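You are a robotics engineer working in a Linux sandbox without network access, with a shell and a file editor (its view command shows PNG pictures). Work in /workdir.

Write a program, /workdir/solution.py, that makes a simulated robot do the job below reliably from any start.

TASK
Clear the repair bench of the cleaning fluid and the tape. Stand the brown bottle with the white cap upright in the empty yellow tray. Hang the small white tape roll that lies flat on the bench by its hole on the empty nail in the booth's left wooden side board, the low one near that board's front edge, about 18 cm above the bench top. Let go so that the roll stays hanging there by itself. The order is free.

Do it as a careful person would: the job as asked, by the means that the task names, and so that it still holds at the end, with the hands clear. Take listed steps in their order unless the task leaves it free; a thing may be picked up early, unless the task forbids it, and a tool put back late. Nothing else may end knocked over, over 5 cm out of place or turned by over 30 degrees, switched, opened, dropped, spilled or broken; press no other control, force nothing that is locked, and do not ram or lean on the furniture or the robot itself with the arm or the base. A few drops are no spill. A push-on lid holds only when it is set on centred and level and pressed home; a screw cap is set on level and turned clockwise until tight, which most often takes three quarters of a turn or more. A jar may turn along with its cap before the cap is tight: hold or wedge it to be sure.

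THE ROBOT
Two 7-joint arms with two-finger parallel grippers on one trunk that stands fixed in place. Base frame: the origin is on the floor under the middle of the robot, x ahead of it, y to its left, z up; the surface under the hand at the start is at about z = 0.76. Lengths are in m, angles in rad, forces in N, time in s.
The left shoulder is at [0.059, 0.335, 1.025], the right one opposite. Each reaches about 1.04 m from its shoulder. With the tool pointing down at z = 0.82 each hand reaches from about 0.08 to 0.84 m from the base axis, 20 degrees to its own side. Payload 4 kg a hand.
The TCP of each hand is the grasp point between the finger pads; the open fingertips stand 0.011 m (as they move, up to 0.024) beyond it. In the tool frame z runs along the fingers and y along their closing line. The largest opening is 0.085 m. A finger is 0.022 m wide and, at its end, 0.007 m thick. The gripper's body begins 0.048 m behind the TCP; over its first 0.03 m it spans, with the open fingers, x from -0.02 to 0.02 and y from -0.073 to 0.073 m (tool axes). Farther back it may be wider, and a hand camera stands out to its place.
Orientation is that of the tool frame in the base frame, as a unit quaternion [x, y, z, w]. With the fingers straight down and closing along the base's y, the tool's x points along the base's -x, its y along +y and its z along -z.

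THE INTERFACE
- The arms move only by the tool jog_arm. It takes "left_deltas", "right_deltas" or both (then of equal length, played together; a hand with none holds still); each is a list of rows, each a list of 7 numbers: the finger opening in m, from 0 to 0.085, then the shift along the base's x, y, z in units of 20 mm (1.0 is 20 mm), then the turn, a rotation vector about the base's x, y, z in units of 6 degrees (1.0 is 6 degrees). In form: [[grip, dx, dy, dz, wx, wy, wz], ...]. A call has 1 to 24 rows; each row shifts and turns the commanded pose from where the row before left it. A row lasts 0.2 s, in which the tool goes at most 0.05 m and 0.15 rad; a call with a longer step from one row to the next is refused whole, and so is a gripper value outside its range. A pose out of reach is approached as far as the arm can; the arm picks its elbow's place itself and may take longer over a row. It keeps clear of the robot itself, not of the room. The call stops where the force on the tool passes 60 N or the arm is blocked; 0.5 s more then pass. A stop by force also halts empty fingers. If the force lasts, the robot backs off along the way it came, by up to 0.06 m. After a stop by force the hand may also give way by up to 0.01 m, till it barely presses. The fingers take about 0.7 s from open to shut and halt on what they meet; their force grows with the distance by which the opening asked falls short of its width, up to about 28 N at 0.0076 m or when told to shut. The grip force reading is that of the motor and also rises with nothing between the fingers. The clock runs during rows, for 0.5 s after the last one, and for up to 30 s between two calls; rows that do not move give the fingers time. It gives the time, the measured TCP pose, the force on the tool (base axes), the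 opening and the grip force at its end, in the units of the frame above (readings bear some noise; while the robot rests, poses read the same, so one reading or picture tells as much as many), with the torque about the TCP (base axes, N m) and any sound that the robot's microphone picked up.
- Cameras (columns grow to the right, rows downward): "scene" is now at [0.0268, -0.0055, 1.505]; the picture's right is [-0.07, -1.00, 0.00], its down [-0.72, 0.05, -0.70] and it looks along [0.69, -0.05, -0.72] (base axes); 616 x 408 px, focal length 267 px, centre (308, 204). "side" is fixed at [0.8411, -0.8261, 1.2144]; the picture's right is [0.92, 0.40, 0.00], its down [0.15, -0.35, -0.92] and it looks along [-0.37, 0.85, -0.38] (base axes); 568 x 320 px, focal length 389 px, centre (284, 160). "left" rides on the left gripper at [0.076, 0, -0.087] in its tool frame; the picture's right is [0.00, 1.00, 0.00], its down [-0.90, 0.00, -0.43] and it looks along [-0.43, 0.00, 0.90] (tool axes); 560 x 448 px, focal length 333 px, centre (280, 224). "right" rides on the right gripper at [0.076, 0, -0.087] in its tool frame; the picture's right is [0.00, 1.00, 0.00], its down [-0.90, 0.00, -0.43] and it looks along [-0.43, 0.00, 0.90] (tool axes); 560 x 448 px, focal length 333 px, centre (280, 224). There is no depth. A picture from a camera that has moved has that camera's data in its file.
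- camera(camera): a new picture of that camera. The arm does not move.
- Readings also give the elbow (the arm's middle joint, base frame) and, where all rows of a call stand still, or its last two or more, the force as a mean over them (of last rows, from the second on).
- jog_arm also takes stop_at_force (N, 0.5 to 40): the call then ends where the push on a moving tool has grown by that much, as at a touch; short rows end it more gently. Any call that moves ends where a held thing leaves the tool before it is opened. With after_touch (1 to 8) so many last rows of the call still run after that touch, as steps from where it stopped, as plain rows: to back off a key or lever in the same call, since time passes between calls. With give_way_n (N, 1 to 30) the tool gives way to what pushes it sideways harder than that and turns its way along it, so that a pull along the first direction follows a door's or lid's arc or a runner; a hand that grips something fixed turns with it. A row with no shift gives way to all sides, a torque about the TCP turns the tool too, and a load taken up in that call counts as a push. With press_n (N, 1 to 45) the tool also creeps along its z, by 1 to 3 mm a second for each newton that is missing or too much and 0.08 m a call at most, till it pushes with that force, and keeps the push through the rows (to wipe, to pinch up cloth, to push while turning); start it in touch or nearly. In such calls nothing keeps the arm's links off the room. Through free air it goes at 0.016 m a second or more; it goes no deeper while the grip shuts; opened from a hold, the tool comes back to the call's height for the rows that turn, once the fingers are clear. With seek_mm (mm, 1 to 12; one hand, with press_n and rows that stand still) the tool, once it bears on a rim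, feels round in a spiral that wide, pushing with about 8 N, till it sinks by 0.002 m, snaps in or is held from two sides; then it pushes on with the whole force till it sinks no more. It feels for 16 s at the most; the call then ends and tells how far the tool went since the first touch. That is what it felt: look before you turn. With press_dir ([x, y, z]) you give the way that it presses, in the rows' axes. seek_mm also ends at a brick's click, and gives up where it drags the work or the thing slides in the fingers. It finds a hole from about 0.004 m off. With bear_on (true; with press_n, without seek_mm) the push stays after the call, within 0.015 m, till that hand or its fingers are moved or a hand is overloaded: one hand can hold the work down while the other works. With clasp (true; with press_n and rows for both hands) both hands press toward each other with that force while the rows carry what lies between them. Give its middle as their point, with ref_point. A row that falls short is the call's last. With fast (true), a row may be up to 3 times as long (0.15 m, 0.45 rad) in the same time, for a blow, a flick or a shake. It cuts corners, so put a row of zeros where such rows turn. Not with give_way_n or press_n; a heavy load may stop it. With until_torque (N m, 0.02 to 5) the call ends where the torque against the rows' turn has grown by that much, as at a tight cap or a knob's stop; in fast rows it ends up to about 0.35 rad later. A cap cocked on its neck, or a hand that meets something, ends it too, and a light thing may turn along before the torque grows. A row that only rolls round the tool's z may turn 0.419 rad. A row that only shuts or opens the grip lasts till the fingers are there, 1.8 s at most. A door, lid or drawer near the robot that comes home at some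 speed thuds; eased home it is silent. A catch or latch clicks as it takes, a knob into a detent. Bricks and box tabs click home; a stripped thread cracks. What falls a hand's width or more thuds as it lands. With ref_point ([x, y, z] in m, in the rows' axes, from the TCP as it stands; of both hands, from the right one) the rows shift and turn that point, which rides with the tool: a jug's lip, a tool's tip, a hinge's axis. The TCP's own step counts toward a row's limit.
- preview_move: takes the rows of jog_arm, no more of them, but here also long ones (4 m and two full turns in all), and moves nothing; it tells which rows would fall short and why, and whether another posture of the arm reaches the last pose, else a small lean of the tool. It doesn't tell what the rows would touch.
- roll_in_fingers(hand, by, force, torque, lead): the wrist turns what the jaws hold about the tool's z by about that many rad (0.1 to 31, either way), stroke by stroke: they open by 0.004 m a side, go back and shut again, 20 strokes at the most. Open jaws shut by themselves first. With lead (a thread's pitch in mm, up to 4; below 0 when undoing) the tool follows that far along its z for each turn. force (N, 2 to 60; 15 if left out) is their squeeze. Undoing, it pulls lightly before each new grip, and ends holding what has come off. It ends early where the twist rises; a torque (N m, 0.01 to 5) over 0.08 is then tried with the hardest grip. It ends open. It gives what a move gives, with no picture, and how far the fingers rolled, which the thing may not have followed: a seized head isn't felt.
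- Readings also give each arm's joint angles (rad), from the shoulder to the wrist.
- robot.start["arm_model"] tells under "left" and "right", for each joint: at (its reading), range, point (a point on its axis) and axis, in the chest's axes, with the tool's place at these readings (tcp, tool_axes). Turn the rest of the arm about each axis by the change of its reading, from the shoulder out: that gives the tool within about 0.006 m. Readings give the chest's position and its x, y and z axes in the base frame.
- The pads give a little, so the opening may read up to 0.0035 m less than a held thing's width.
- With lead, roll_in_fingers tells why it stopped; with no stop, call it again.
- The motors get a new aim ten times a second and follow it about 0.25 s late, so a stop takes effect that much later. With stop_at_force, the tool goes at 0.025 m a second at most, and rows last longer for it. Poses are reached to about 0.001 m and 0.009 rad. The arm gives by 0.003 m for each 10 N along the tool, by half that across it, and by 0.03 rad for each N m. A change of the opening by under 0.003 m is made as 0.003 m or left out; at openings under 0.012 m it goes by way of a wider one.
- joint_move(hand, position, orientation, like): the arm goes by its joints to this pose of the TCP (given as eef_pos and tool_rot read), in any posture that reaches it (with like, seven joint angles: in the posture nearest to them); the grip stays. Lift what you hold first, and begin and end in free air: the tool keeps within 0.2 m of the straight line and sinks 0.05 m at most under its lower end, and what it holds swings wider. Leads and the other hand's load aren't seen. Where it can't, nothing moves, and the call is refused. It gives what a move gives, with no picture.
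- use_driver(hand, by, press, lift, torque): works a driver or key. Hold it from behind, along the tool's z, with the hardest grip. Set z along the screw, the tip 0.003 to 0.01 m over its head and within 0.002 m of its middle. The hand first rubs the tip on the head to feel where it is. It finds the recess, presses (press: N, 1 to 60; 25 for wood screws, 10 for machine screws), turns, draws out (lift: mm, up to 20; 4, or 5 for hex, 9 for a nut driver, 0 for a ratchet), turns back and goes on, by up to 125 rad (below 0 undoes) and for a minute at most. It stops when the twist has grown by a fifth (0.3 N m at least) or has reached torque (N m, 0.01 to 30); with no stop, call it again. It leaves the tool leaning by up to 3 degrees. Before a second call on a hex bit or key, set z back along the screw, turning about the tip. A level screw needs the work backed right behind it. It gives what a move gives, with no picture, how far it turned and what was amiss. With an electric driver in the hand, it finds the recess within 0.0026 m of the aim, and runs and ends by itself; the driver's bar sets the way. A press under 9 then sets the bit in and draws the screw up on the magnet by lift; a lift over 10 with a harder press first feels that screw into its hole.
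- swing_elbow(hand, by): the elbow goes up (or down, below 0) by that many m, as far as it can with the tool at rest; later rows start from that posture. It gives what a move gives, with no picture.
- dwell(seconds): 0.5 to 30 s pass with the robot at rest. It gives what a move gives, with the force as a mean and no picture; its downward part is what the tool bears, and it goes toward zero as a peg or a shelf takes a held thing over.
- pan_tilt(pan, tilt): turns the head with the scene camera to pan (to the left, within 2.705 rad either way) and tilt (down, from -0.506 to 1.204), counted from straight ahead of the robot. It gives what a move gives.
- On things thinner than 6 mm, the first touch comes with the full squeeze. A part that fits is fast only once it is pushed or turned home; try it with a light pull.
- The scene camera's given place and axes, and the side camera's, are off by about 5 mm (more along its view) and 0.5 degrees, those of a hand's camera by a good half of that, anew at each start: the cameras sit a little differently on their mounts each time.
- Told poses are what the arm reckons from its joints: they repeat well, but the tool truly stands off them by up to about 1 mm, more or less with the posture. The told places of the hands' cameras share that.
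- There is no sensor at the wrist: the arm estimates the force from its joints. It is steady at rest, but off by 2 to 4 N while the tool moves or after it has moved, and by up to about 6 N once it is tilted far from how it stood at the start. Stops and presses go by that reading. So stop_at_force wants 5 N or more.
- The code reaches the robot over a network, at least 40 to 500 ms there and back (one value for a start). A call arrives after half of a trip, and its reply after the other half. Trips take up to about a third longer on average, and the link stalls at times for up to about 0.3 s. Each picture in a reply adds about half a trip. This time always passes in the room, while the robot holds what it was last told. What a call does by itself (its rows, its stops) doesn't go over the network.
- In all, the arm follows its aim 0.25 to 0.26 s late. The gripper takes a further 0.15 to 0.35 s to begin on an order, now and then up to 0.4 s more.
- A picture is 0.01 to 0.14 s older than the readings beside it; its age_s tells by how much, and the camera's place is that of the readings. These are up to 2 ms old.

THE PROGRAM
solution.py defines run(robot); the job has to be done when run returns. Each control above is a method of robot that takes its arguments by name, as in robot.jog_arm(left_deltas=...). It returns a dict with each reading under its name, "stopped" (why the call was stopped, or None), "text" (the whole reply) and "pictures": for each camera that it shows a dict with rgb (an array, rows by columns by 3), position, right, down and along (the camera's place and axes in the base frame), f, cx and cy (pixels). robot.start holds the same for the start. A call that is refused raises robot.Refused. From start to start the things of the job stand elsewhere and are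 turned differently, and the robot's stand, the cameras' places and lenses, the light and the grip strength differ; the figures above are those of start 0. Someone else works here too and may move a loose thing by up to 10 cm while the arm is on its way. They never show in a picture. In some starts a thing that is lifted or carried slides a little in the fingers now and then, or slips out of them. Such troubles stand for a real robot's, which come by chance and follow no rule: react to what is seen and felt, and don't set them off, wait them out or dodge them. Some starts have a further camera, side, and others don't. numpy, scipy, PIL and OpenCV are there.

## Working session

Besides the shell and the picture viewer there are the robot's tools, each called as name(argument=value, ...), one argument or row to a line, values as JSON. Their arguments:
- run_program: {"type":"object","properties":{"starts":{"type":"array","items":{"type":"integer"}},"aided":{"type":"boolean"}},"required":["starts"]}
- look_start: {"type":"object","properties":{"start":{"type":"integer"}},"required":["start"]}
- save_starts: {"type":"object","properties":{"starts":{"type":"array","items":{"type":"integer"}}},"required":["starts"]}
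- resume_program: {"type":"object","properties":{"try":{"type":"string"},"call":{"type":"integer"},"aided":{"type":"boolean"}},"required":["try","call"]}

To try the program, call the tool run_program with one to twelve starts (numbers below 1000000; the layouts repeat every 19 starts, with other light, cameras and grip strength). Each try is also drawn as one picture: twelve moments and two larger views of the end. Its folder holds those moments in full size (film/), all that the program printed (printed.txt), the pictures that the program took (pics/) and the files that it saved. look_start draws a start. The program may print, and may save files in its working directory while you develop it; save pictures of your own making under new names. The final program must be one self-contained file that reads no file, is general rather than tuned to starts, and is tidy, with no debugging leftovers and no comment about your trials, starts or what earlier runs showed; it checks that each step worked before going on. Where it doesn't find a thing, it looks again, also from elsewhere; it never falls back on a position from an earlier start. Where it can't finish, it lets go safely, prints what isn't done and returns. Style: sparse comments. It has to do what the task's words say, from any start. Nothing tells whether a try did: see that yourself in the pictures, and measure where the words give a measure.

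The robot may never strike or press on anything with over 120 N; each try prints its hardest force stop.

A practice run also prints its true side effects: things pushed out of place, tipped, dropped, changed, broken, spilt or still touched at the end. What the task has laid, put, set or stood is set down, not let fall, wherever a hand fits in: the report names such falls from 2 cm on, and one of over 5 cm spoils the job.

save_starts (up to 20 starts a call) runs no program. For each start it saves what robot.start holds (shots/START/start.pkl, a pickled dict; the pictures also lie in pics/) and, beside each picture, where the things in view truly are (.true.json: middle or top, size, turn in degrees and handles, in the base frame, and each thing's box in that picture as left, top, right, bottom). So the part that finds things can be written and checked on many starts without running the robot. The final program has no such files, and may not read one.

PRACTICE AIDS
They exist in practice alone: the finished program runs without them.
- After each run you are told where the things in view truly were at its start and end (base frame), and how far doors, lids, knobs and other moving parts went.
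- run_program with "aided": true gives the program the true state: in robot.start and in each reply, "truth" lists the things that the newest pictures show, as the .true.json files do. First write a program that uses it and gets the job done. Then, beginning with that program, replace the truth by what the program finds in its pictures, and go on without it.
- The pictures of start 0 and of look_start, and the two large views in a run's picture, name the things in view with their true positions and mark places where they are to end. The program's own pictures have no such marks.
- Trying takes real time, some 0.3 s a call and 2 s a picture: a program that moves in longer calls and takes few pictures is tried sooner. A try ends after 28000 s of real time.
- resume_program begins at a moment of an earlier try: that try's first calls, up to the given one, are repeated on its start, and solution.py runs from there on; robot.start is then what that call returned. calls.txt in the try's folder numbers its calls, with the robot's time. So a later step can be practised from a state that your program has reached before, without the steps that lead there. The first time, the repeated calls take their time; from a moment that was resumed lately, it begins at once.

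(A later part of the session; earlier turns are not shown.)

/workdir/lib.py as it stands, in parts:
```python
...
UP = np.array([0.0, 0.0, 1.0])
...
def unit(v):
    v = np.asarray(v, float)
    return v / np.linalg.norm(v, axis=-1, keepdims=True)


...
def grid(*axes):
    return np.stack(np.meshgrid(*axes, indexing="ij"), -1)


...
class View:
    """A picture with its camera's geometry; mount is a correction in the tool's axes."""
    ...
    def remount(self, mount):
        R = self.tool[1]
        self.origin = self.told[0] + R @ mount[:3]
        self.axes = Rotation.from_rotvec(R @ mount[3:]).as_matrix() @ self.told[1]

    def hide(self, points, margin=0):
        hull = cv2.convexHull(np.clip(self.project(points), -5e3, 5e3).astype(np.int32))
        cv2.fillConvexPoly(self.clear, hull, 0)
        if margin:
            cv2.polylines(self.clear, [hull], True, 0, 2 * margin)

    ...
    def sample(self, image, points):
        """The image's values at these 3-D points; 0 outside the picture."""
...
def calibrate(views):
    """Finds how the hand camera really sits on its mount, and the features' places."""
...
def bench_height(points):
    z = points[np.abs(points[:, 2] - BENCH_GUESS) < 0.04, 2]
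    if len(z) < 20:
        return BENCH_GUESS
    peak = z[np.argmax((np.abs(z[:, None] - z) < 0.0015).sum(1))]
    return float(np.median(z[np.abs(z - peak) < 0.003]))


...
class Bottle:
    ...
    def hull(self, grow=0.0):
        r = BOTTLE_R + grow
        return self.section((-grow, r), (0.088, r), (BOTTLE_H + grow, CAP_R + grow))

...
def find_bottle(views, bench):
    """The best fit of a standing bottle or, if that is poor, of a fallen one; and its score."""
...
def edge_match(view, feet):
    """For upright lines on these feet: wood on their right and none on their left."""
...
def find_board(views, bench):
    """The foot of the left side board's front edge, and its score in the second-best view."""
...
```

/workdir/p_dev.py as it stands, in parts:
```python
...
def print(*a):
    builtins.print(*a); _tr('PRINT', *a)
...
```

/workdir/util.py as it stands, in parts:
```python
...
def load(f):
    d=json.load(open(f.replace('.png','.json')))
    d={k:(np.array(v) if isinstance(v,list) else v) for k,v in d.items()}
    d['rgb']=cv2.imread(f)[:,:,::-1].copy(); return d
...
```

View /workdir/runs/016_start131/film.png

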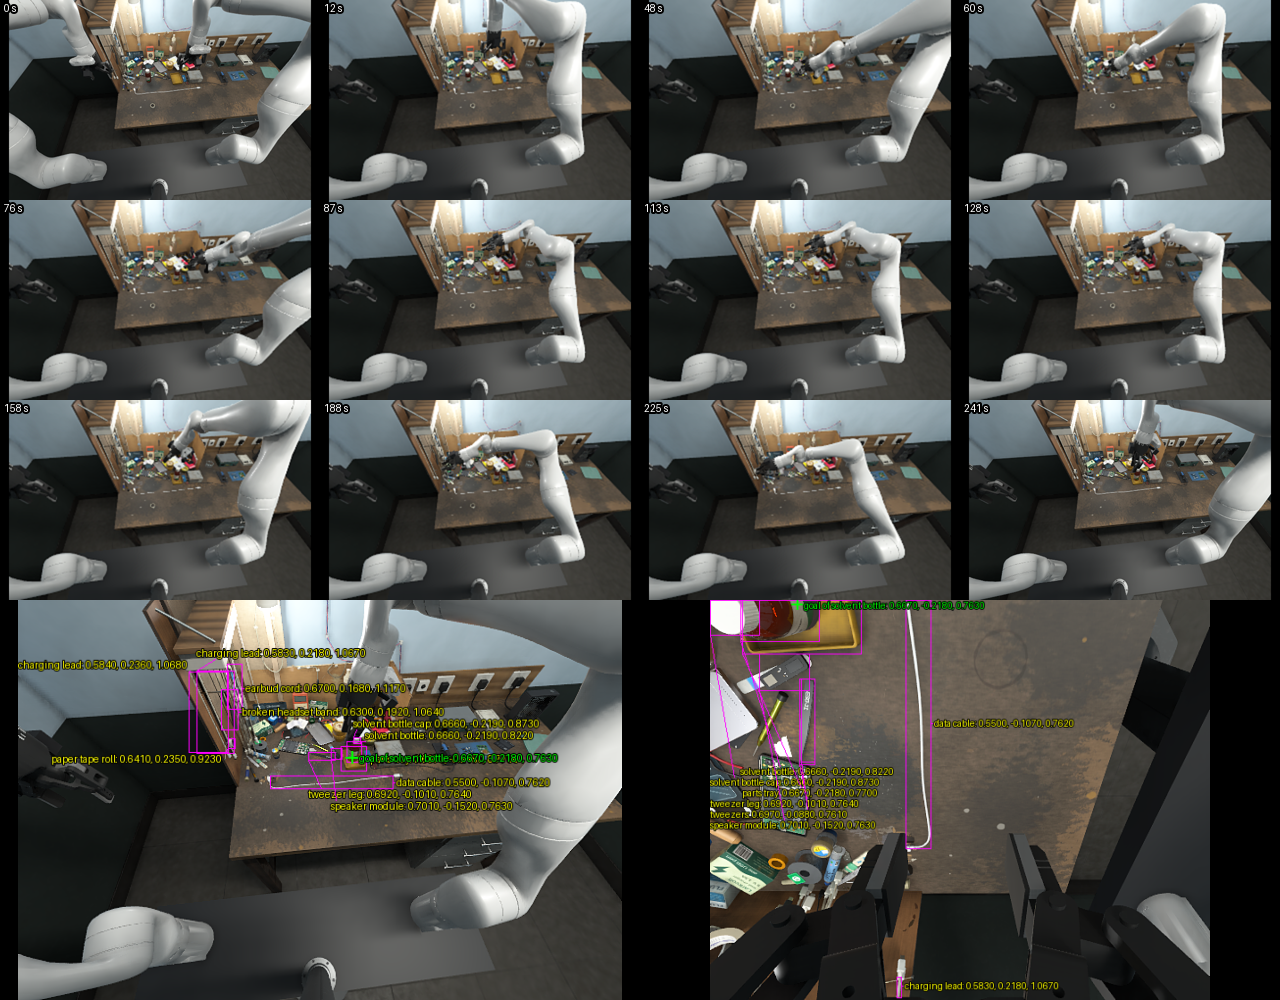

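```bash
cd /workdir && ls runs/016_start131 runs/016_start131/pics | head -120; cat seq.py; cat util.py
```

```text
runs/016_start131:
calls.txt
film
film.png
pics
printed.txt
solution.py

runs/016_start131/pics:
000_left.json
000_left.png
000_right.json
000_right.png
000_scene.json
000_scene.png
000_side.json
000_side.png
004_right.json
004_right.png
006_right.json
006_right.png
009_right.json
009_right.png
011_right.json
011_right.png
014_right.json
014_right.png
016_right.json
016_right.png
018_right.json
018_right.png
027_right.json
027_right.png
029_right.json
029_right.png
031_right.json
031_right.png
034_right.json
034_right.png
036_right.json
036_right.png
038_right.json
038_right.png
042_right.json
042_right.png
046_right.json
046_right.png
048_right.json
048_right.png
051_right.json
051_right.png
057_right.json
057_right.png
059_right.json
059_right.png
064_right.json
064_right.png
066_right.json
066_right.png
069_right.json
069_right.png
073_right.json
073_right.png
076_right.json
076_right.png
079_right.json
079_right.png
081_right.json
081_right.png
085_right.json
085_right.png
088_right.json
088_right.png
090_right.json
090_right.png
093_right.json
093_right.png
097_right.json
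097_right.png
104_right.json
104_right.png
106_right.json
106_right.png
109_right.json
109_right.png
111_right.json
111_right.png
113_right.json
113_right.png
115_right.json
115_right.png
118_right.json
118_right.png
124_right.json
124_right.png
126_right.json
126_right.png
128_right.json
128_right.png
131_right.json
131_right.png
133_right.json
133_right.png
138_right.json
138_right.png
142_right.json
142_right.png
144_right.json
144_right.png
146_right.json
146_right.png
148_right.json
148_right.png
155_right.json
155_right.png
157_right.json
157_right.png
167_right.json
167_right.png
169_right.json
import sys,json,glob,os,numpy as np
from PIL import Image, ImageDraw
run=sys.argv[1]
fs=sorted(glob.glob(f'runs/{run}/pics/*_right.png'))
if len(sys.argv)==2:
    out=[]
    for f in fs:
        j=json.load(open(f[:-3]+'json'))
        out.append('%s(%.2f %.2f %.2f)'%(os.path.basename(f)[:3],*j['position']))
    print(' '.join(out))
else:
    ks=sys.argv[2:]
    W=min(4,len(ks)); H=-(-len(ks)//W)
    im=Image.new('RGB',(W*336,H*269))
    for i,k in enumerate(ks):
        a=Image.open(f'runs/{run}/pics/{int(k):03d}_right.png').resize((336,269)); ImageDraw.Draw(a).text((3,3),k,fill='red')
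        im.paste(a,(i%W*336,i//W*269))
    im.save('v/seq.png')
import json,cv2,numpy as np
def load(f):
    d=json.load(open(f.replace('.png','.json')))
    d={k:(np.array(v) if isinstance(v,list) else v) for k,v in d.items()}
    d['rgb']=cv2.imread(f)[:,:,::-1].copy(); return d
def proj(c,P):
    d=np.asarray(P,float)-c['position']; z=d@c['along']
    return np.stack([c['cx']+c['f']*(d@c['right'])/z,c['cy']+c['f']*(d@c['down'])/z],-1)
def ray(c,u,v):
    d=c['along']+c['right']*(u-c['cx'])/c['f']+c['down']*(v-c['cy'])/c['f']; return d/np.linalg.norm(d)
def crop(c,P,r,s,gain=1):
    u,v=proj(c,P); im=c['rgb'][:,:,::-1]
    M=np.array([[s,0,(r-u+.5)*s-.5],[0,s,(r-v+.5)*s-.5]])
    o=cv2.warpAffine(im,M,(int(2*r*s),int(2*r*s)),flags=cv2.INTER_CUBIC)
    return np.clip(o*float(gain),0,255).astype(np.uint8)
import pickle,glob
def logs(run): return pickle.load(open(sorted(glob.glob(f'runs/{run}/log.pkl')+glob.glob(f'runs/{run}_*/log.pkl'))[0],'rb'))
def show(L,out='v/a.png',cols=6,scale=.58,tags=None):
    from mont import mont
    ims=[]
    for c in L:
        if tags and c['tag'] not in tags: continue
        i=c['rgb'][:,:,::-1].copy(); cv2.putText(i,c['tag'],(5,30),0,1,(0,255,0),2); ims.append(i)
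    mont(ims,out,cols,scale)
def V(c):
    import lib
    v=lib.View(c,c['pose'],c['width']); v.remount(c['mount']); return v
def allruns(pat='00[5-9]*'): return [r[5:] for r in sorted(glob.glob('runs/'+pat)) if glob.glob(r+'/log.pkl')]
def survey(L):
    import lib
    vs=[lib.View(c,c['pose'],c['width']) for c in L[:7]]
    for v in vs: v.remount(L[7]['mount'])
    return vs
```

```bash
cd /workdir && python3 seq.py 016_start131; cat runs/016_start131/pics/004_right.json; head -30 runs/016_start131/calls.txt; python3 seq.py 016_start131 4 6 9 11 14 16 18 64 66 69 73 76
```

```text
000(0.42 -0.23 1.13) 004(0.38 -0.10 1.11) 006(0.50 -0.05 1.14) 009(0.68 -0.14 1.13) 011(0.52 -0.24 1.12) 014(0.50 -0.21 1.08) 016(0.65 -0.22 1.01) 018(0.60 -0.22 1.01) 027(0.53 -0.16 0.94) 029(0.55 -0.13 0.91) 031(0.57 -0.12 0.89) 034(0.58 -0.10 0.87) 036(0.59 -0.09 0.85) 038(0.60 -0.08 0.84) 042(0.60 -0.08 0.89) 046(0.58 -0.31 0.89) 048(0.58 -0.30 0.87) 051(0.58 -0.30 0.84) 057(0.54 -0.34 1.05) 059(0.65 -0.39 1.04) 064(0.65 -0.23 0.95) 066(0.72 -0.24 1.02) 069(0.78 -0.24 0.95) 073(0.78 -0.24 0.95) 076(0.64 -0.24 0.94) 079(0.71 -0.25 1.01) 081(0.77 -0.25 0.94) 085(0.77 -0.25 0.94) 088(0.62 -0.23 0.94) 090(0.69 -0.24 1.01) 093(0.76 -0.24 0.94) 097(0.76 -0.24 0.94) 104(0.38 -0.10 1.11) 106(0.50 -0.05 1.14) 109(0.68 -0.14 1.13) 111(0.52 -0.24 1.12) 113(0.50 -0.21 1.08) 115(0.65 -0.21 1.01) 118(0.60 -0.22 1.01) 124(0.56 0.01 0.93) 126(0.63 0.00 1.00) 128(0.70 0.01 0.93) 131(0.65 0.05 0.93) 133(0.60 0.06 0.93) 138(0.42 -0.03 1.04) 142(0.42 -0.04 0.98) 144(0.42 -0.04 0.94) 146(0.42 -0.04 0.92) 148(0.42 -0.04 0.90) 155(0.64 0.05 0.91) 157(0.64 0.08 0.90) 167(0.64 0.04 0.94) 169(0.58 0.05 0.95) 172(0.54 -0.34 1.04) 175(0.65 -0.39 1.04)
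{"position": [0.3829, -0.101, 1.1145], "right": [-0.0009, 1.0, 0.0002], "down": [0.7585, 0.0007, 0.6516], "along": [0.6516, 0.0008, -0.7585], "f": 332.6, "cx": 280.0, "cy": 224.0, "age_s": 0.036}1 3.9 s jog_arm
2 5.3 s jog_arm
3 5.4 s camera
4 8.2 s jog_arm
5 8.3 s camera
6 11.6 s jog_arm
7 11.7 s camera
8 15.2 s jog_arm
9 15.3 s camera
10 17.1 s jog_arm
11 17.2 s camera
12 18.9 s jog_arm
13 19.0 s camera
14 21.0 s jog_arm
15 21.1 s camera
16 43.1 s jog_arm
17 44.1 s jog_arm
18 45.5 s jog_arm
19 46.7 s jog_arm
20 47.5 s jog_arm
21 48.4 s jog_arm
22 48.4 s camera
23 50.2 s jog_arm
24 50.2 s camera
25 51.9 s jog_arm
26 52.0 s camera
27 53.6 s jog_arm
28 53.7 s camera
29 55.3 s jog_arm
30 55.4 s camera
```

View /workdir/v/seq.png

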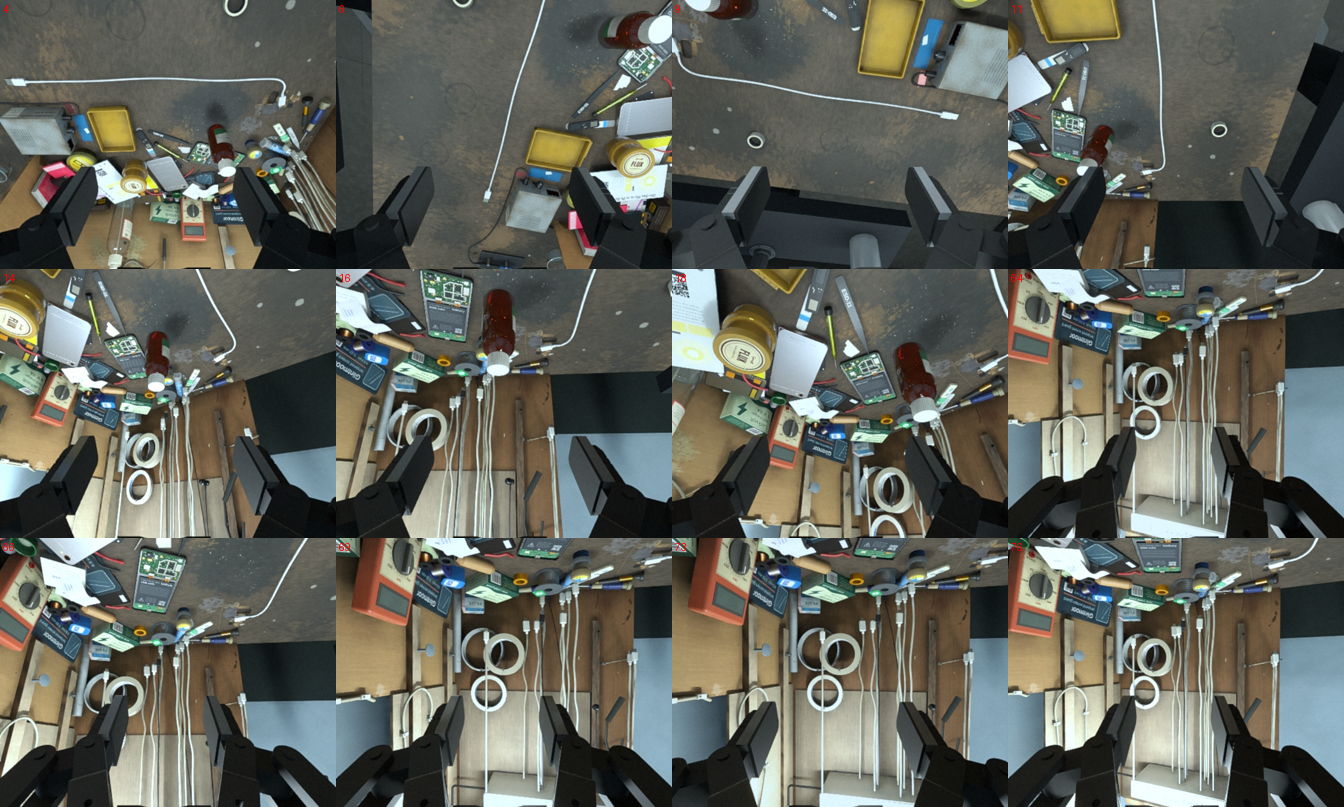

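```bash
cd /workdir && ls runs | tr '\n' ' ' | head -c 3000; echo; nproc; cat > board_eval.py <<'EOF'
import sys,glob,json,os,pickle,numpy as np
from multiprocessing import Pool
import cv2
cv2.setNumThreads(1)
import lib, util
from scipy.spatial.transform import Rotation
C=Rotation.from_matrix(np.column_stack([[0,1,0],[-0.9026,0,-0.4305],[-0.4305,0,0.9026]])).as_matrix()
def view(f,width=0.085):
    c=util.load(f)
    A=Rotation.from_matrix(np.column_stack([c['right'],c['down'],c['along']])).as_matrix()
    R=A@C.T; p=c['position']-R@[0.076,0,-0.087]
    return lib.View(c,(p,R),width)
def survey(run):
    fs=sorted(glob.glob(f'runs/{run}/pics/*_right.png'))[1:8]
    return [view(f) for f in fs]
def prep(run):
    out=f'cache/{run}.pkl'
    if os.path.exists(out): return pickle.load(open(out,'rb'))
    vs=survey(run)
    if len(vs)<7 or np.linalg.norm(vs[6].origin-[0.60,-0.22,1.01])>0.03: r=None
    else:
        m,pts=lib.calibrate(vs); b=lib.bench_height(pts)
        bo,s=lib.find_bottle(vs,b)
        r=dict(mount=m,bench=b,foot=bo.foot,axis=bo.axis,bs=s)
    pickle.dump(r,open(out,'wb')); return r
if __name__=='__main__':
    os.makedirs('cache',exist_ok=True)
    runs=[r[5:] for r in sorted(glob.glob('runs/0*_start*')) if int(r[5:8])>=6]
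    with Pool(os.cpu_count()) as P: R=P.map(prep,runs,1)
    print(len(runs),sum(r is not None for r in R))
EOF
export OMP_NUM_THREADS=1 OPENBLAS_NUM_THREADS=1; time timeout 570 python3 board_eval.py
```

```text
002_start0 003_start0 004_start1 004_start10 004_start11 004_start13 004_start17 004_start2 004_start4 004_start5 004_start7 004_start9 005_start19 005_start29 006_start20 006_start21 006_start22 006_start23 006_start24 006_start25 006_start26 006_start27 006_start28 006_start48 007_start21 007_start28 007_start30 007_start31 007_start32 007_start33 007_start34 007_start35 007_start36 007_start37 008_start32 008_start33 008_start36 008_start37 008_start38 008_start39 008_start40 008_start41 008_start42 008_start43 008_start44 008_start45 009_start100 009_start101 009_start102 009_start103 009_start104 009_start105 009_start106 009_start107 009_start108 009_start109 010_start110 010_start111 010_start112 010_start113 010_start114 010_start115 010_start116 010_start117 010_start118 010_start119 010_start120 010_start121 011_start117 011_start119 012_start50 012_start51 012_start52 012_start53 012_start54 012_start55 013_start56 013_start57 013_start58 013_start59 013_start60 013_start61 014_start62 014_start63 014_start64 014_start65 014_start66 014_start67 015_start68 015_start69 015_start70 015_start71 015_start72 015_start85 016_start122 016_start123 016_start124 016_start125 016_start126 016_start127 016_start128 016_start129 016_start130 016_start131 016_start132 016_start133 
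2
92 92
real	3m57.790s
user	7m43.618s
sys	0m2.771s
```

```bash
cd /workdir && cat > board_eval2.py <<'EOF'
import sys,glob,numpy as np,cv2
from multiprocessing import Pool
import lib
from lib import *
from board_eval import survey,prep
def maps(vs,bench):
    foot=np.array([0.65,0.25,bench]); o=np.arange(-0.3,0.3+1e-6,0.004)
    feet=foot+grid(o,o,[0.0]).reshape(-1,3)
    return feet,np.array([edge_match(v,feet) for v in vs])
def one(run):
    r=prep(run); vs=survey(run)
    for v in vs: v.remount(r['mount'])
    out={'run':run,'r':r}
    out['plain']=maps(vs,r['bench'])
    out['fb']=find_board(vs,r['bench'])
    for v in vs: v.hide(Bottle(r['foot'],r['axis']).hull(0.006))
    out['hid']=maps(vs,r['bench'])
    out['fb2']=find_board(vs,r['bench'])
    for k in('plain','hid'): out[k]=(out[k][0].astype(np.float32),out[k][1].astype(np.float16))
    return out
if __name__=='__main__':
    import pickle
    runs=[r[5:] for r in sorted(glob.glob('runs/0*_start*')) if int(r[5:8])>=6]
    with Pool(2) as P: R=P.map(one,runs,1)
    pickle.dump(R,open('cache/board.pkl','wb'))
EOF
export OMP_NUM_THREADS=1 OPENBLAS_NUM_THREADS=1; time timeout 570 python3 board_eval2.py; python3 - <<'EOF'
import pickle,numpy as np
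R=pickle.load(open('/workdir/cache/board.pkl','rb'))
for o in R:
    s=o['run']+' '
    tru=o['fb2'][0]
    for k,fb in(('plain','fb'),('hid','fb2')):
        feet,sc=o[k]; t=(np.maximum(sc.astype(float),0)**2).sum(0)
        d=np.linalg.norm((feet-tru)[:,:2],axis=1)
        far=d>0.12; i=np.flatnonzero(far)[t[far].argmax()]
        s+='| %.3f %.3f s%.2f true %.2f rival %.2f (%.2f %.2f) '%(*o[fb][0][:2],o[fb][1],t[~far].max(),t[i],*feet[i,:2])
    print(s)
EOF
```

```text
006_start20 | 0.618 0.254 s0.74 true 1.76 rival 0.58 (0.73 0.52) | 0.618 0.254 s0.74 true 1.76 rival 0.58 (0.73 0.52) 
006_start21 | 0.669 0.205 s0.88 true 2.99 rival 1.03 (0.83 0.16) | 0.669 0.205 s0.88 true 2.99 rival 1.03 (0.83 0.16) 
006_start22 | 0.620 0.253 s0.76 true 1.56 rival 0.53 (0.75 0.55) | 0.620 0.253 s0.76 true 1.56 rival 0.53 (0.75 0.55) 
006_start23 | 0.619 0.307 s0.67 true 1.37 rival 0.50 (0.61 0.51) | 0.619 0.307 s0.67 true 1.37 rival 0.50 (0.61 0.51) 
006_start24 | 0.668 0.204 s0.89 true 2.81 rival 0.94 (0.82 0.15) | 0.668 0.204 s0.89 true 2.81 rival 1.14 (0.82 0.15) 
006_start25 | 0.617 0.255 s0.76 true 1.76 rival 0.60 (0.73 0.51) | 0.617 0.255 s0.76 true 1.76 rival 0.60 (0.73 0.51) 
006_start26 | 0.616 0.202 s0.94 true 2.30 rival 0.82 (0.65 0.34) | 0.616 0.202 s0.94 true 2.30 rival 0.82 (0.65 0.34) 
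006_start27 | 0.566 0.245 s0.84 true 1.60 rival 0.52 (0.91 0.01) | 0.566 0.245 s0.84 true 1.60 rival 0.52 (0.91 0.01) 
006_start28 | 0.520 0.251 s0.71 true 1.21 rival 0.63 (0.68 0.20) | 0.520 0.251 s0.71 true 1.21 rival 0.63 (0.68 0.20) 
006_start48 | 0.619 0.309 s0.59 true 1.39 rival 0.56 (0.81 0.31) | 0.619 0.309 s0.59 true 1.39 rival 0.56 (0.81 0.31) 
007_start21 | 0.669 0.205 s0.88 true 3.03 rival 1.02 (0.83 0.16) | 0.669 0.205 s0.88 true 3.03 rival 1.02 (0.83 0.16) 
007_start28 | 0.520 0.251 s0.70 true 1.28 rival 0.62 (0.68 0.20) | 0.520 0.251 s0.70 true 1.28 rival 0.62 (0.68 0.20) 
007_start30 | 0.618 0.203 s0.89 true 2.55 rival 0.73 (0.93 0.38) | 0.618 0.203 s0.89 true 2.55 rival 0.73 (0.93 0.38) 
007_start31 | 0.618 0.252 s0.78 true 1.85 rival 0.60 (0.75 0.55) | 0.618 0.252 s0.78 true 1.85 rival 0.60 (0.75 0.55) 
007_start32 | 0.620 0.252 s0.53 true 0.84 rival 0.25 (0.82 0.26) | 0.620 0.252 s0.53 true 0.84 rival 0.25 (0.82 0.26) 
007_start33 | 0.619 0.253 s0.73 true 1.61 rival 0.51 (0.75 0.54) | 0.619 0.253 s0.73 true 1.61 rival 0.51 (0.75 0.54) 
007_start34 | 0.619 0.257 s0.62 true 1.52 rival 0.57 (0.73 0.52) | 0.619 0.257 s0.62 true 1.52 rival 0.57 (0.73 0.52) 
007_start35 | 0.621 0.207 s0.82 true 2.17 rival 0.68 (0.65 0.33) | 0.621 0.207 s0.82 true 2.17 rival 0.68 (0.65 0.33) 
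007_start36 | 0.568 0.241 s0.78 true 1.36 rival 0.59 (0.66 0.00) | 0.568 0.241 s0.78 true 1.36 rival 0.53 (0.75 0.25) 
007_start37 | 0.619 0.254 s0.58 true 1.58 rival 0.51 (0.82 0.26) | 0.619 0.254 s0.58 true 1.58 rival 0.51 (0.82 0.26) 
008_start32 | 0.619 0.249 s0.56 true 0.88 rival 0.28 (0.81 0.25) | 0.619 0.249 s0.56 true 0.88 rival 0.28 (0.81 0.25) 
008_start33 | 0.620 0.257 s0.77 true 1.60 rival 0.51 (0.75 0.55) | 0.620 0.257 s0.77 true 1.60 rival 0.51 (0.75 0.55) 
008_start36 | 0.569 0.255 s0.73 true 1.32 rival 0.57 (0.66 0.00) | 0.569 0.255 s0.73 true 1.32 rival 0.51 (0.75 0.25) 
008_start37 | 0.618 0.252 s0.74 true 1.79 rival 0.52 (0.75 0.54) | 0.618 0.252 s0.74 true 1.79 rival 0.52 (0.75 0.54) 
008_start38 | 0.618 0.254 s0.75 true 1.85 rival 0.63 (0.64 0.37) | 0.618 0.254 s0.75 true 1.85 rival 0.63 (0.64 0.37) 
008_start39 | 0.620 0.256 s0.70 true 1.52 rival 0.43 (0.82 0.27) | 0.620 0.256 s0.70 true 1.52 rival 0.43 (0.82 0.27) 
008_start40 | 0.670 0.202 s0.86 true 3.47 rival 1.00 (0.84 0.17) | 0.670 0.202 s0.86 true 3.47 rival 1.00 (0.84 0.17) 
008_start41 | 0.619 0.257 s0.58 true 1.55 rival 0.54 (0.82 0.26) | 0.619 0.257 s0.58 true 1.55 rival 0.54 (0.82 0.26) 
008_start42 | 0.616 0.304 s0.64 true 1.39 rival 0.48 (0.82 0.33) | 0.616 0.304 s0.64 true 1.39 rival 0.48 (0.82 0.33) 
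008_start43 | 0.669 0.206 s0.91 true 3.32 rival 1.00 (0.83 0.15) | 0.669 0.206 s0.91 true 3.32 rival 1.28 (0.83 0.15) 
008_start44 | 0.619 0.257 s0.57 true 1.55 rival 0.55 (0.82 0.26) | 0.619 0.257 s0.57 true 1.55 rival 0.55 (0.82 0.26) 
008_start45 | 0.615 0.201 s0.93 true 2.30 rival 0.80 (0.64 0.33) | 0.615 0.201 s0.93 true 2.30 rival 0.80 (0.64 0.33) 
009_start100 | 0.669 0.206 s0.92 true 3.28 rival 1.00 (0.84 0.17) | 0.669 0.206 s0.92 true 3.28 rival 1.20 (0.82 0.15) 
009_start101 | 0.619 0.256 s0.72 true 1.64 rival 0.55 (0.82 0.26) | 0.619 0.256 s0.72 true 1.64 rival 0.55 (0.82 0.26) 
009_start102 | 0.620 0.203 s0.77 true 1.57 rival 0.49 (0.65 0.33) | 0.620 0.203 s0.77 true 1.57 rival 0.49 (0.65 0.33) 
009_start103 | 0.565 0.246 s0.74 true 1.59 rival 0.49 (0.75 0.26) | 0.565 0.246 s0.74 true 1.59 rival 0.49 (0.75 0.26) 
009_start104 | 0.517 0.253 s0.89 true 2.16 rival 0.83 (0.93 0.06) | 0.517 0.253 s0.89 true 2.16 rival 0.83 (0.93 0.06) 
009_start105 | 0.620 0.307 s0.62 true 1.37 rival 0.56 (0.82 0.32) | 0.620 0.307 s0.62 true 1.37 rival 0.56 (0.82 0.32) 
009_start106 | 0.619 0.204 s0.86 true 2.30 rival 0.68 (0.65 0.32) | 0.619 0.204 s0.86 true 2.30 rival 0.68 (0.65 0.32) 
009_start107 | 0.618 0.250 s0.79 true 1.92 rival 0.56 (0.73 0.50) | 0.618 0.250 s0.79 true 1.92 rival 0.56 (0.73 0.50) 
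009_start108 | 0.619 0.249 s0.73 true 1.55 rival 0.62 (0.75 0.55) | 0.619 0.249 s0.73 true 1.55 rival 0.62 (0.75 0.55) 
009_start109 | 0.619 0.246 s0.62 true 1.61 rival 0.56 (0.75 0.55) | 0.619 0.246 s0.62 true 1.61 rival 0.56 (0.75 0.55) 
010_start110 | 0.619 0.253 s0.71 true 1.64 rival 0.52 (0.82 0.26) | 0.619 0.253 s0.71 true 1.64 rival 0.52 (0.82 0.26) 
010_start111 | 0.618 0.202 s0.89 true 2.46 rival 0.76 (0.95 0.42) | 0.618 0.202 s0.89 true 2.46 rival 0.76 (0.95 0.42) 
010_start112 | 0.567 0.245 s0.89 true 1.69 rival 0.65 (0.58 0.37) | 0.567 0.245 s0.89 true 1.69 rival 0.65 (0.58 0.37) 
010_start113 | 0.616 0.251 s0.77 true 1.52 rival 0.74 (0.64 0.39) | 0.616 0.251 s0.77 true 1.52 rival 0.74 (0.64 0.39) 
010_start114 | 0.619 0.255 s0.80 true 1.87 rival 0.50 (0.73 0.51) | 0.619 0.255 s0.80 true 1.87 rival 0.50 (0.73 0.51) 
010_start115 | 0.617 0.252 s0.73 true 1.47 rival 0.54 (0.81 0.26) | 0.617 0.252 s0.73 true 1.47 rival 0.54 (0.81 0.26) 
010_start116 | 0.669 0.205 s0.90 true 3.47 rival 1.04 (0.83 0.16) | 0.669 0.205 s0.90 true 3.47 rival 1.04 (0.83 0.16) 
010_start117 | 0.622 0.250 s0.49 true 0.68 rival 0.15 (0.65 0.39) | 0.622 0.250 s0.49 true 0.68 rival 0.15 (0.65 0.39) 
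010_start118 | 0.617 0.302 s0.61 true 1.48 rival 0.53 (0.81 0.31) | 0.617 0.302 s0.61 true 1.48 rival 0.53 (0.81 0.31) 
010_start119 | 0.669 0.205 s0.84 true 2.93 rival 1.07 (0.83 0.16) | 0.669 0.205 s0.84 true 2.93 rival 1.21 (0.83 0.15) 
010_start120 | 0.616 0.258 s0.63 true 1.61 rival 0.53 (0.73 0.51) | 0.616 0.258 s0.63 true 1.61 rival 0.53 (0.73 0.51) 
010_start121 | 0.618 0.204 s0.85 true 2.08 rival 0.71 (0.94 0.41) | 0.618 0.204 s0.85 true 2.08 rival 0.71 (0.94 0.41) 
011_start117 | 0.622 0.250 s0.49 true 0.70 rival 0.15 (0.65 0.39) | 0.622 0.250 s0.49 true 0.70 rival 0.15 (0.65 0.39) 
011_start119 | 0.669 0.208 s0.91 true 3.40 rival 1.07 (0.83 0.17) | 0.669 0.208 s0.91 true 3.40 rival 1.18 (0.83 0.17) 
012_start50 | 0.617 0.254 s0.80 true 1.68 rival 0.62 (0.73 0.51) | 0.617 0.254 s0.80 true 1.68 rival 0.62 (0.73 0.51) 
012_start51 | 0.617 0.251 s0.62 true 1.63 rival 0.55 (0.64 0.37) | 0.617 0.251 s0.62 true 1.63 rival 0.55 (0.64 0.37) 
012_start52 | 0.618 0.252 s0.73 true 1.73 rival 0.57 (0.65 0.39) | 0.618 0.252 s0.73 true 1.73 rival 0.57 (0.65 0.39) 
012_start53 | 0.619 0.255 s0.71 true 1.71 rival 0.53 (0.82 0.26) | 0.619 0.255 s0.71 true 1.71 rival 0.60 (0.69 0.07) 
012_start54 | 0.618 0.206 s0.89 true 2.61 rival 0.72 (0.65 0.33) | 0.618 0.206 s0.89 true 2.61 rival 0.72 (0.65 0.33) 
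012_start55 | 0.567 0.253 s0.78 true 1.52 rival 0.52 (0.75 0.25) | 0.567 0.253 s0.78 true 1.52 rival 0.52 (0.75 0.25) 
013_start56 | 0.621 0.258 s0.58 true 1.49 rival 0.54 (0.82 0.26) | 0.621 0.258 s0.58 true 1.49 rival 0.54 (0.82 0.26) 
013_start57 | 0.618 0.255 s0.74 true 1.56 rival 0.50 (0.83 0.21) | 0.618 0.255 s0.74 true 1.56 rival 0.50 (0.83 0.21) 
013_start58 | 0.619 0.253 s0.71 true 1.65 rival 0.52 (0.82 0.26) | 0.619 0.253 s0.71 true 1.65 rival 0.55 (0.69 0.07) 
013_start59 | 0.667 0.204 s0.86 true 3.48 rival 1.07 (0.82 0.15) | 0.667 0.204 s0.86 true 3.48 rival 1.07 (0.82 0.15) 
013_start60 | 0.618 0.255 s0.77 true 1.88 rival 0.57 (0.65 0.39) | 0.618 0.255 s0.77 true 1.88 rival 0.57 (0.65 0.39) 
013_start61 | 0.621 0.302 s0.54 true 1.16 rival 0.47 (0.82 0.31) | 0.621 0.302 s0.54 true 1.16 rival 0.47 (0.82 0.31) 
014_start62 | 0.669 0.204 s0.89 true 3.40 rival 1.00 (0.82 0.14) | 0.669 0.204 s0.89 true 3.40 rival 1.31 (0.82 0.14) 
014_start63 | 0.619 0.253 s0.67 true 1.45 rival 0.54 (0.82 0.26) | 0.619 0.253 s0.67 true 1.45 rival 0.54 (0.82 0.26) 
014_start64 | 0.617 0.203 s0.89 true 2.61 rival 0.83 (0.65 0.33) | 0.617 0.203 s0.89 true 2.61 rival 0.83 (0.65 0.33) 
014_start65 | 0.567 0.252 s0.86 true 1.82 rival 0.59 (0.75 0.25) | 0.567 0.252 s0.86 true 1.82 rival 0.59 (0.75 0.25) 
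014_start66 | 0.519 0.253 s0.86 true 1.64 rival 0.85 (0.68 0.20) | 0.519 0.253 s0.86 true 1.64 rival 0.85 (0.68 0.20) 
014_start67 | 0.620 0.311 s0.52 true 0.99 rival 0.51 (0.81 0.31) | 0.620 0.311 s0.52 true 0.99 rival 0.51 (0.81 0.31) 
015_start68 | 0.619 0.203 s0.85 true 2.06 rival 0.73 (0.92 0.37) | 0.619 0.203 s0.85 true 2.06 rival 0.73 (0.92 0.37) 
015_start69 | 0.617 0.242 s0.67 true 1.49 rival 0.54 (0.81 0.25) | 0.617 0.242 s0.67 true 1.49 rival 0.54 (0.81 0.25) 
015_start70 | 0.617 0.257 s0.77 true 1.56 rival 0.53 (0.82 0.26) | 0.617 0.257 s0.77 true 1.56 rival 0.53 (0.82 0.26) 
015_start71 | 0.621 0.253 s0.75 true 1.66 rival 0.54 (0.73 0.51) | 0.621 0.253 s0.75 true 1.66 rival 0.54 (0.73 0.51) 
015_start72 | 0.623 0.254 s0.71 true 1.43 rival 0.56 (0.82 0.25) | 0.623 0.254 s0.71 true 1.43 rival 0.56 (0.82 0.25) 
015_start85 | 0.519 0.253 s0.79 true 1.71 rival 0.97 (0.68 0.20) | 0.519 0.253 s0.79 true 1.71 rival 0.97 (0.68 0.20) 
016_start122 | 0.566 0.251 s0.80 true 1.65 rival 0.48 (0.58 0.40) | 0.566 0.251 s0.80 true 1.65 rival 0.48 (0.58 0.40) 
016_start123 | 0.519 0.255 s0.69 true 1.17 rival 0.69 (0.68 0.20) | 0.519 0.255 s0.69 true 1.17 rival 0.69 (0.68 0.20) 
016_start124 | 0.619 0.306 s0.56 true 1.30 rival 0.59 (0.82 0.32) | 0.619 0.306 s0.56 true 1.30 rival 0.59 (0.82 0.32) 
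016_start125 | 0.618 0.199 s0.71 true 1.80 rival 0.71 (0.65 0.33) | 0.618 0.199 s0.71 true 1.80 rival 0.71 (0.65 0.33) 
016_start126 | 0.618 0.254 s0.78 true 2.02 rival 0.68 (0.64 0.37) | 0.618 0.254 s0.78 true 2.02 rival 0.68 (0.64 0.37) 
016_start127 | 0.617 0.257 s0.72 true 1.44 rival 0.53 (0.81 0.26) | 0.617 0.257 s0.72 true 1.44 rival 0.53 (0.81 0.26) 
016_start128 | 0.619 0.250 s0.70 true 1.54 rival 0.57 (0.73 0.52) | 0.619 0.250 s0.70 true 1.54 rival 0.57 (0.73 0.52) 
016_start129 | 0.619 0.253 s0.74 true 1.63 rival 0.59 (0.73 0.51) | 0.619 0.253 s0.74 true 1.63 rival 0.59 (0.73 0.51) 
016_start130 | 0.617 0.205 s0.89 true 2.46 rival 0.75 (0.65 0.33) | 0.617 0.205 s0.89 true 2.46 rival 0.75 (0.65 0.33) 
016_start131 | 0.657 0.001 s0.31 true 0.24 rival 0.47 (0.65 -0.00) | 0.568 0.231 s0.33 true 0.24 rival 0.20 (0.94 -0.05) 
016_start132 | 0.618 0.253 s0.70 true 1.90 rival 0.57 (0.65 0.39) | 0.618 0.253 s0.70 true 1.90 rival 0.57 (0.65 0.39) 
016_start133 | 0.621 0.252 s0.73 true 1.74 rival 0.60 (0.75 0.55) | 0.621 0.252 s0.73 true 1.74 rival 0.60 (0.75 0.55) 
real	4m14.088s
user	7m1.291s
sys	1m18.533s
```

```bash
cd /workdir && cat > cast_eval.py <<'EOF'
import sys,glob,pickle,numpy as np,cv2
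from lib import *
from board_eval import survey,prep
R=pickle.load(open('cache/board.pkl','rb'))
seen=set(); rows=[]
for o in R:
    st=o['run'].split('_')[1]
    if st in seen: continue
    seen.add(st)
    vs=survey(o['run']); r=o['r']
    for v in vs: v.remount(r['mount'])
    c=o['fb2'][0].copy(); c[1]=round(c[1]/0.05)*0.05+0.003
    v=vs[5]
    lg=np.log(cv2.GaussianBlur(v.rgb.astype(np.float32),(0,0),0.8)+4)
    ch=np.dstack([lg[...,0]-lg[...,1],lg[...,1]-lg[...,2],lg[...,1]])
    right=unit(np.cross(c-v.origin,UP)); line=c+np.linspace(0.03,0.33,16)[:,None]*UP
    ok=v.sample(v.clear,line)>.99
    a=np.median(v.sample(ch,line+0.006*right)[ok],0); b=np.median(v.sample(ch,line-0.006*right)[ok][:4],0)
    out=[]
    for w in vs:
        lg=np.log(cv2.GaussianBlur(w.rgb.astype(np.float32),(0,0),0.8)+4)
        ch=np.dstack([lg[...,0]-lg[...,1],lg[...,1]-lg[...,2],lg[...,1]])
        m=(w.light>0.5)&(w.rgb.max(2)<245)&(np.abs(w.cool)<0.35)
        out.append(ch[m])
    wb=np.median(np.vstack(out),0)
    w=vs[2]; lg=np.log(cv2.GaussianBlur(w.rgb.astype(np.float32),(0,0),0.8)+4); ch=np.dstack([lg[...,0]-lg[...,1],lg[...,1]-lg[...,2],lg[...,1]])
    md=np.median(ch[w.clear>0],0)
    rows.append((a[0],o['run'],a,b,wb,md,o['fb2'][1],r['bs']))
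np.set_printoptions(precision=2,suppress=True,floatmode='fixed',sign=' ')
rows.sort(key=lambda r:r[0])
for r in rows[:14]+rows[-10:]: print(r[1].ljust(13),'wood',r[2],'off',r[3][:2],'white',r[4][:2],'bench',r[5][:2],'%.2f %.2f'%r[6:])
A=np.array([np.r_[r[2][:2],r[4][:2],r[5][:2]] for r in rows]); print(len(A),A.mean(0),A.std(0)); print((A[:,:2]-A[:,2:4]).std(0),(A[:,:2]-A[:,4:6]).std(0))
pickle.dump(rows,open('cache/cast.pkl','wb'))
EOF
time python3 cast_eval.py
```

```text
016_start131  wood [ 0.12  0.21  4.65] off [-0.25  0.00] white [-0.09  0.01] bench [-0.03  0.06] 0.33 0.64
010_start117  wood [ 0.20  0.25  4.85] off [-0.19 -0.02] white [-0.07 -0.02] bench [ 0.00  0.04] 0.49 0.66
007_start32   wood [ 0.23  0.31  4.43] off [-0.19  0.06] white [-0.06  0.02] bench [ 0.01  0.10] 0.53 0.72
009_start102  wood [ 0.24  0.25  4.65] off [-0.16 -0.02] white [-0.04 -0.01] bench [ 0.04  0.04] 0.77 0.74
015_start72   wood [ 0.25  0.25  4.75] off [-0.08  0.01] white [-0.02 -0.01] bench [ 0.04  0.03] 0.71 0.71
013_start61   wood [ 0.27  0.35  4.46] off [-0.13  0.08] white [-0.03  0.04] bench [ 0.05  0.12] 0.54 0.75
014_start67   wood [ 0.27  0.26  4.68] off [-0.13 -0.00] white [-0.02 -0.01] bench [ 0.05  0.04] 0.52 0.67
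008_start39   wood [ 0.28  0.32  4.70] off [-0.15  0.01] white [-0.01  0.02] bench [ 0.07  0.07] 0.70 0.78
014_start63   wood [ 0.28  0.33  4.34] off [-0.15  0.05] white [-0.01  0.04] bench [ 0.06  0.10] 0.67 0.69
007_start36   wood [ 0.28  0.28  4.46] off [-0.12  0.04] white [ 0.00  0.02] bench [ 0.09  0.09] 0.78 0.75
009_start109  wood [ 0.29  0.32  4.50] off [-0.15  0.02] white [-0.01  0.01] bench [ 0.07  0.08] 0.62 0.70
013_start56   wood [ 0.29  0.30  4.68] off [-0.12  0.05] white [-0.01  0.02] bench [ 0.08  0.09] 0.58 0.76
010_start121  wood [ 0.29  0.33  4.31] off [-0.18  0.03] white [-0.01  0.01] bench [ 0.06  0.08] 0.85 0.77
016_start123  wood [ 0.29  0.31  4.29] off [-0.18 -0.05] white [-0.03 -0.03] bench [ 0.04  0.02] 0.69 0.74
010_start114  wood [ 0.37  0.36  4.66] off [-0.08  0.06] white [ 0.04  0.03] bench [ 0.13  0.12] 0.80 0.73
009_start100  wood [ 0.37  0.39  4.44] off [-0.06  0.09] white [ 0.04  0.03] bench [ 0.13  0.12] 0.92 0.79
016_start132  wood [ 0.37  0.41  4.53] off [-0.05  0.12] white [ 0.03  0.06] bench [ 0.15  0.16] 0.70 0.79
010_start120  wood [ 0.37  0.34  4.58] off [-0.10  0.09] white [ 0.04  0.04] bench [ 0.14  0.13] 0.63 0.71
014_start66   wood [ 0.37  0.40  4.47] off [-0.08  0.06] white [ 0.03  0.04] bench [ 0.12  0.11] 0.86 0.66
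012_start51   wood [ 0.37  0.36  4.44] off [-0.07  0.07] white [ 0.04  0.04] bench [ 0.13  0.12] 0.62 0.79
008_start42   wood [ 0.37  0.36  4.50] off [-0.04  0.06] white [ 0.05  0.04] bench [ 0.15  0.12] 0.64 0.81
006_start25   wood [ 0.37  0.38  4.67] off [-0.05  0.09] white [ 0.05  0.06] bench [ 0.16  0.14] 0.76 0.73
006_start26   wood [ 0.38  0.38  4.49] off [-0.06  0.07] white [ 0.06  0.05] bench [ 0.15  0.14] 0.94 0.80
016_start122  wood [ 0.38  0.37  4.34] off [-0.03  0.17] white [ 0.07  0.07] bench [ 0.18  0.17] 0.80 0.72
84 [ 0.32  0.34  0.01  0.03  0.10  0.11] [ 0.04  0.05  0.03  0.03  0.04  0.04]
[ 0.02  0.03] [ 0.02  0.03]
real	0m22.832s
user	0m22.604s
sys	0m0.400s
```

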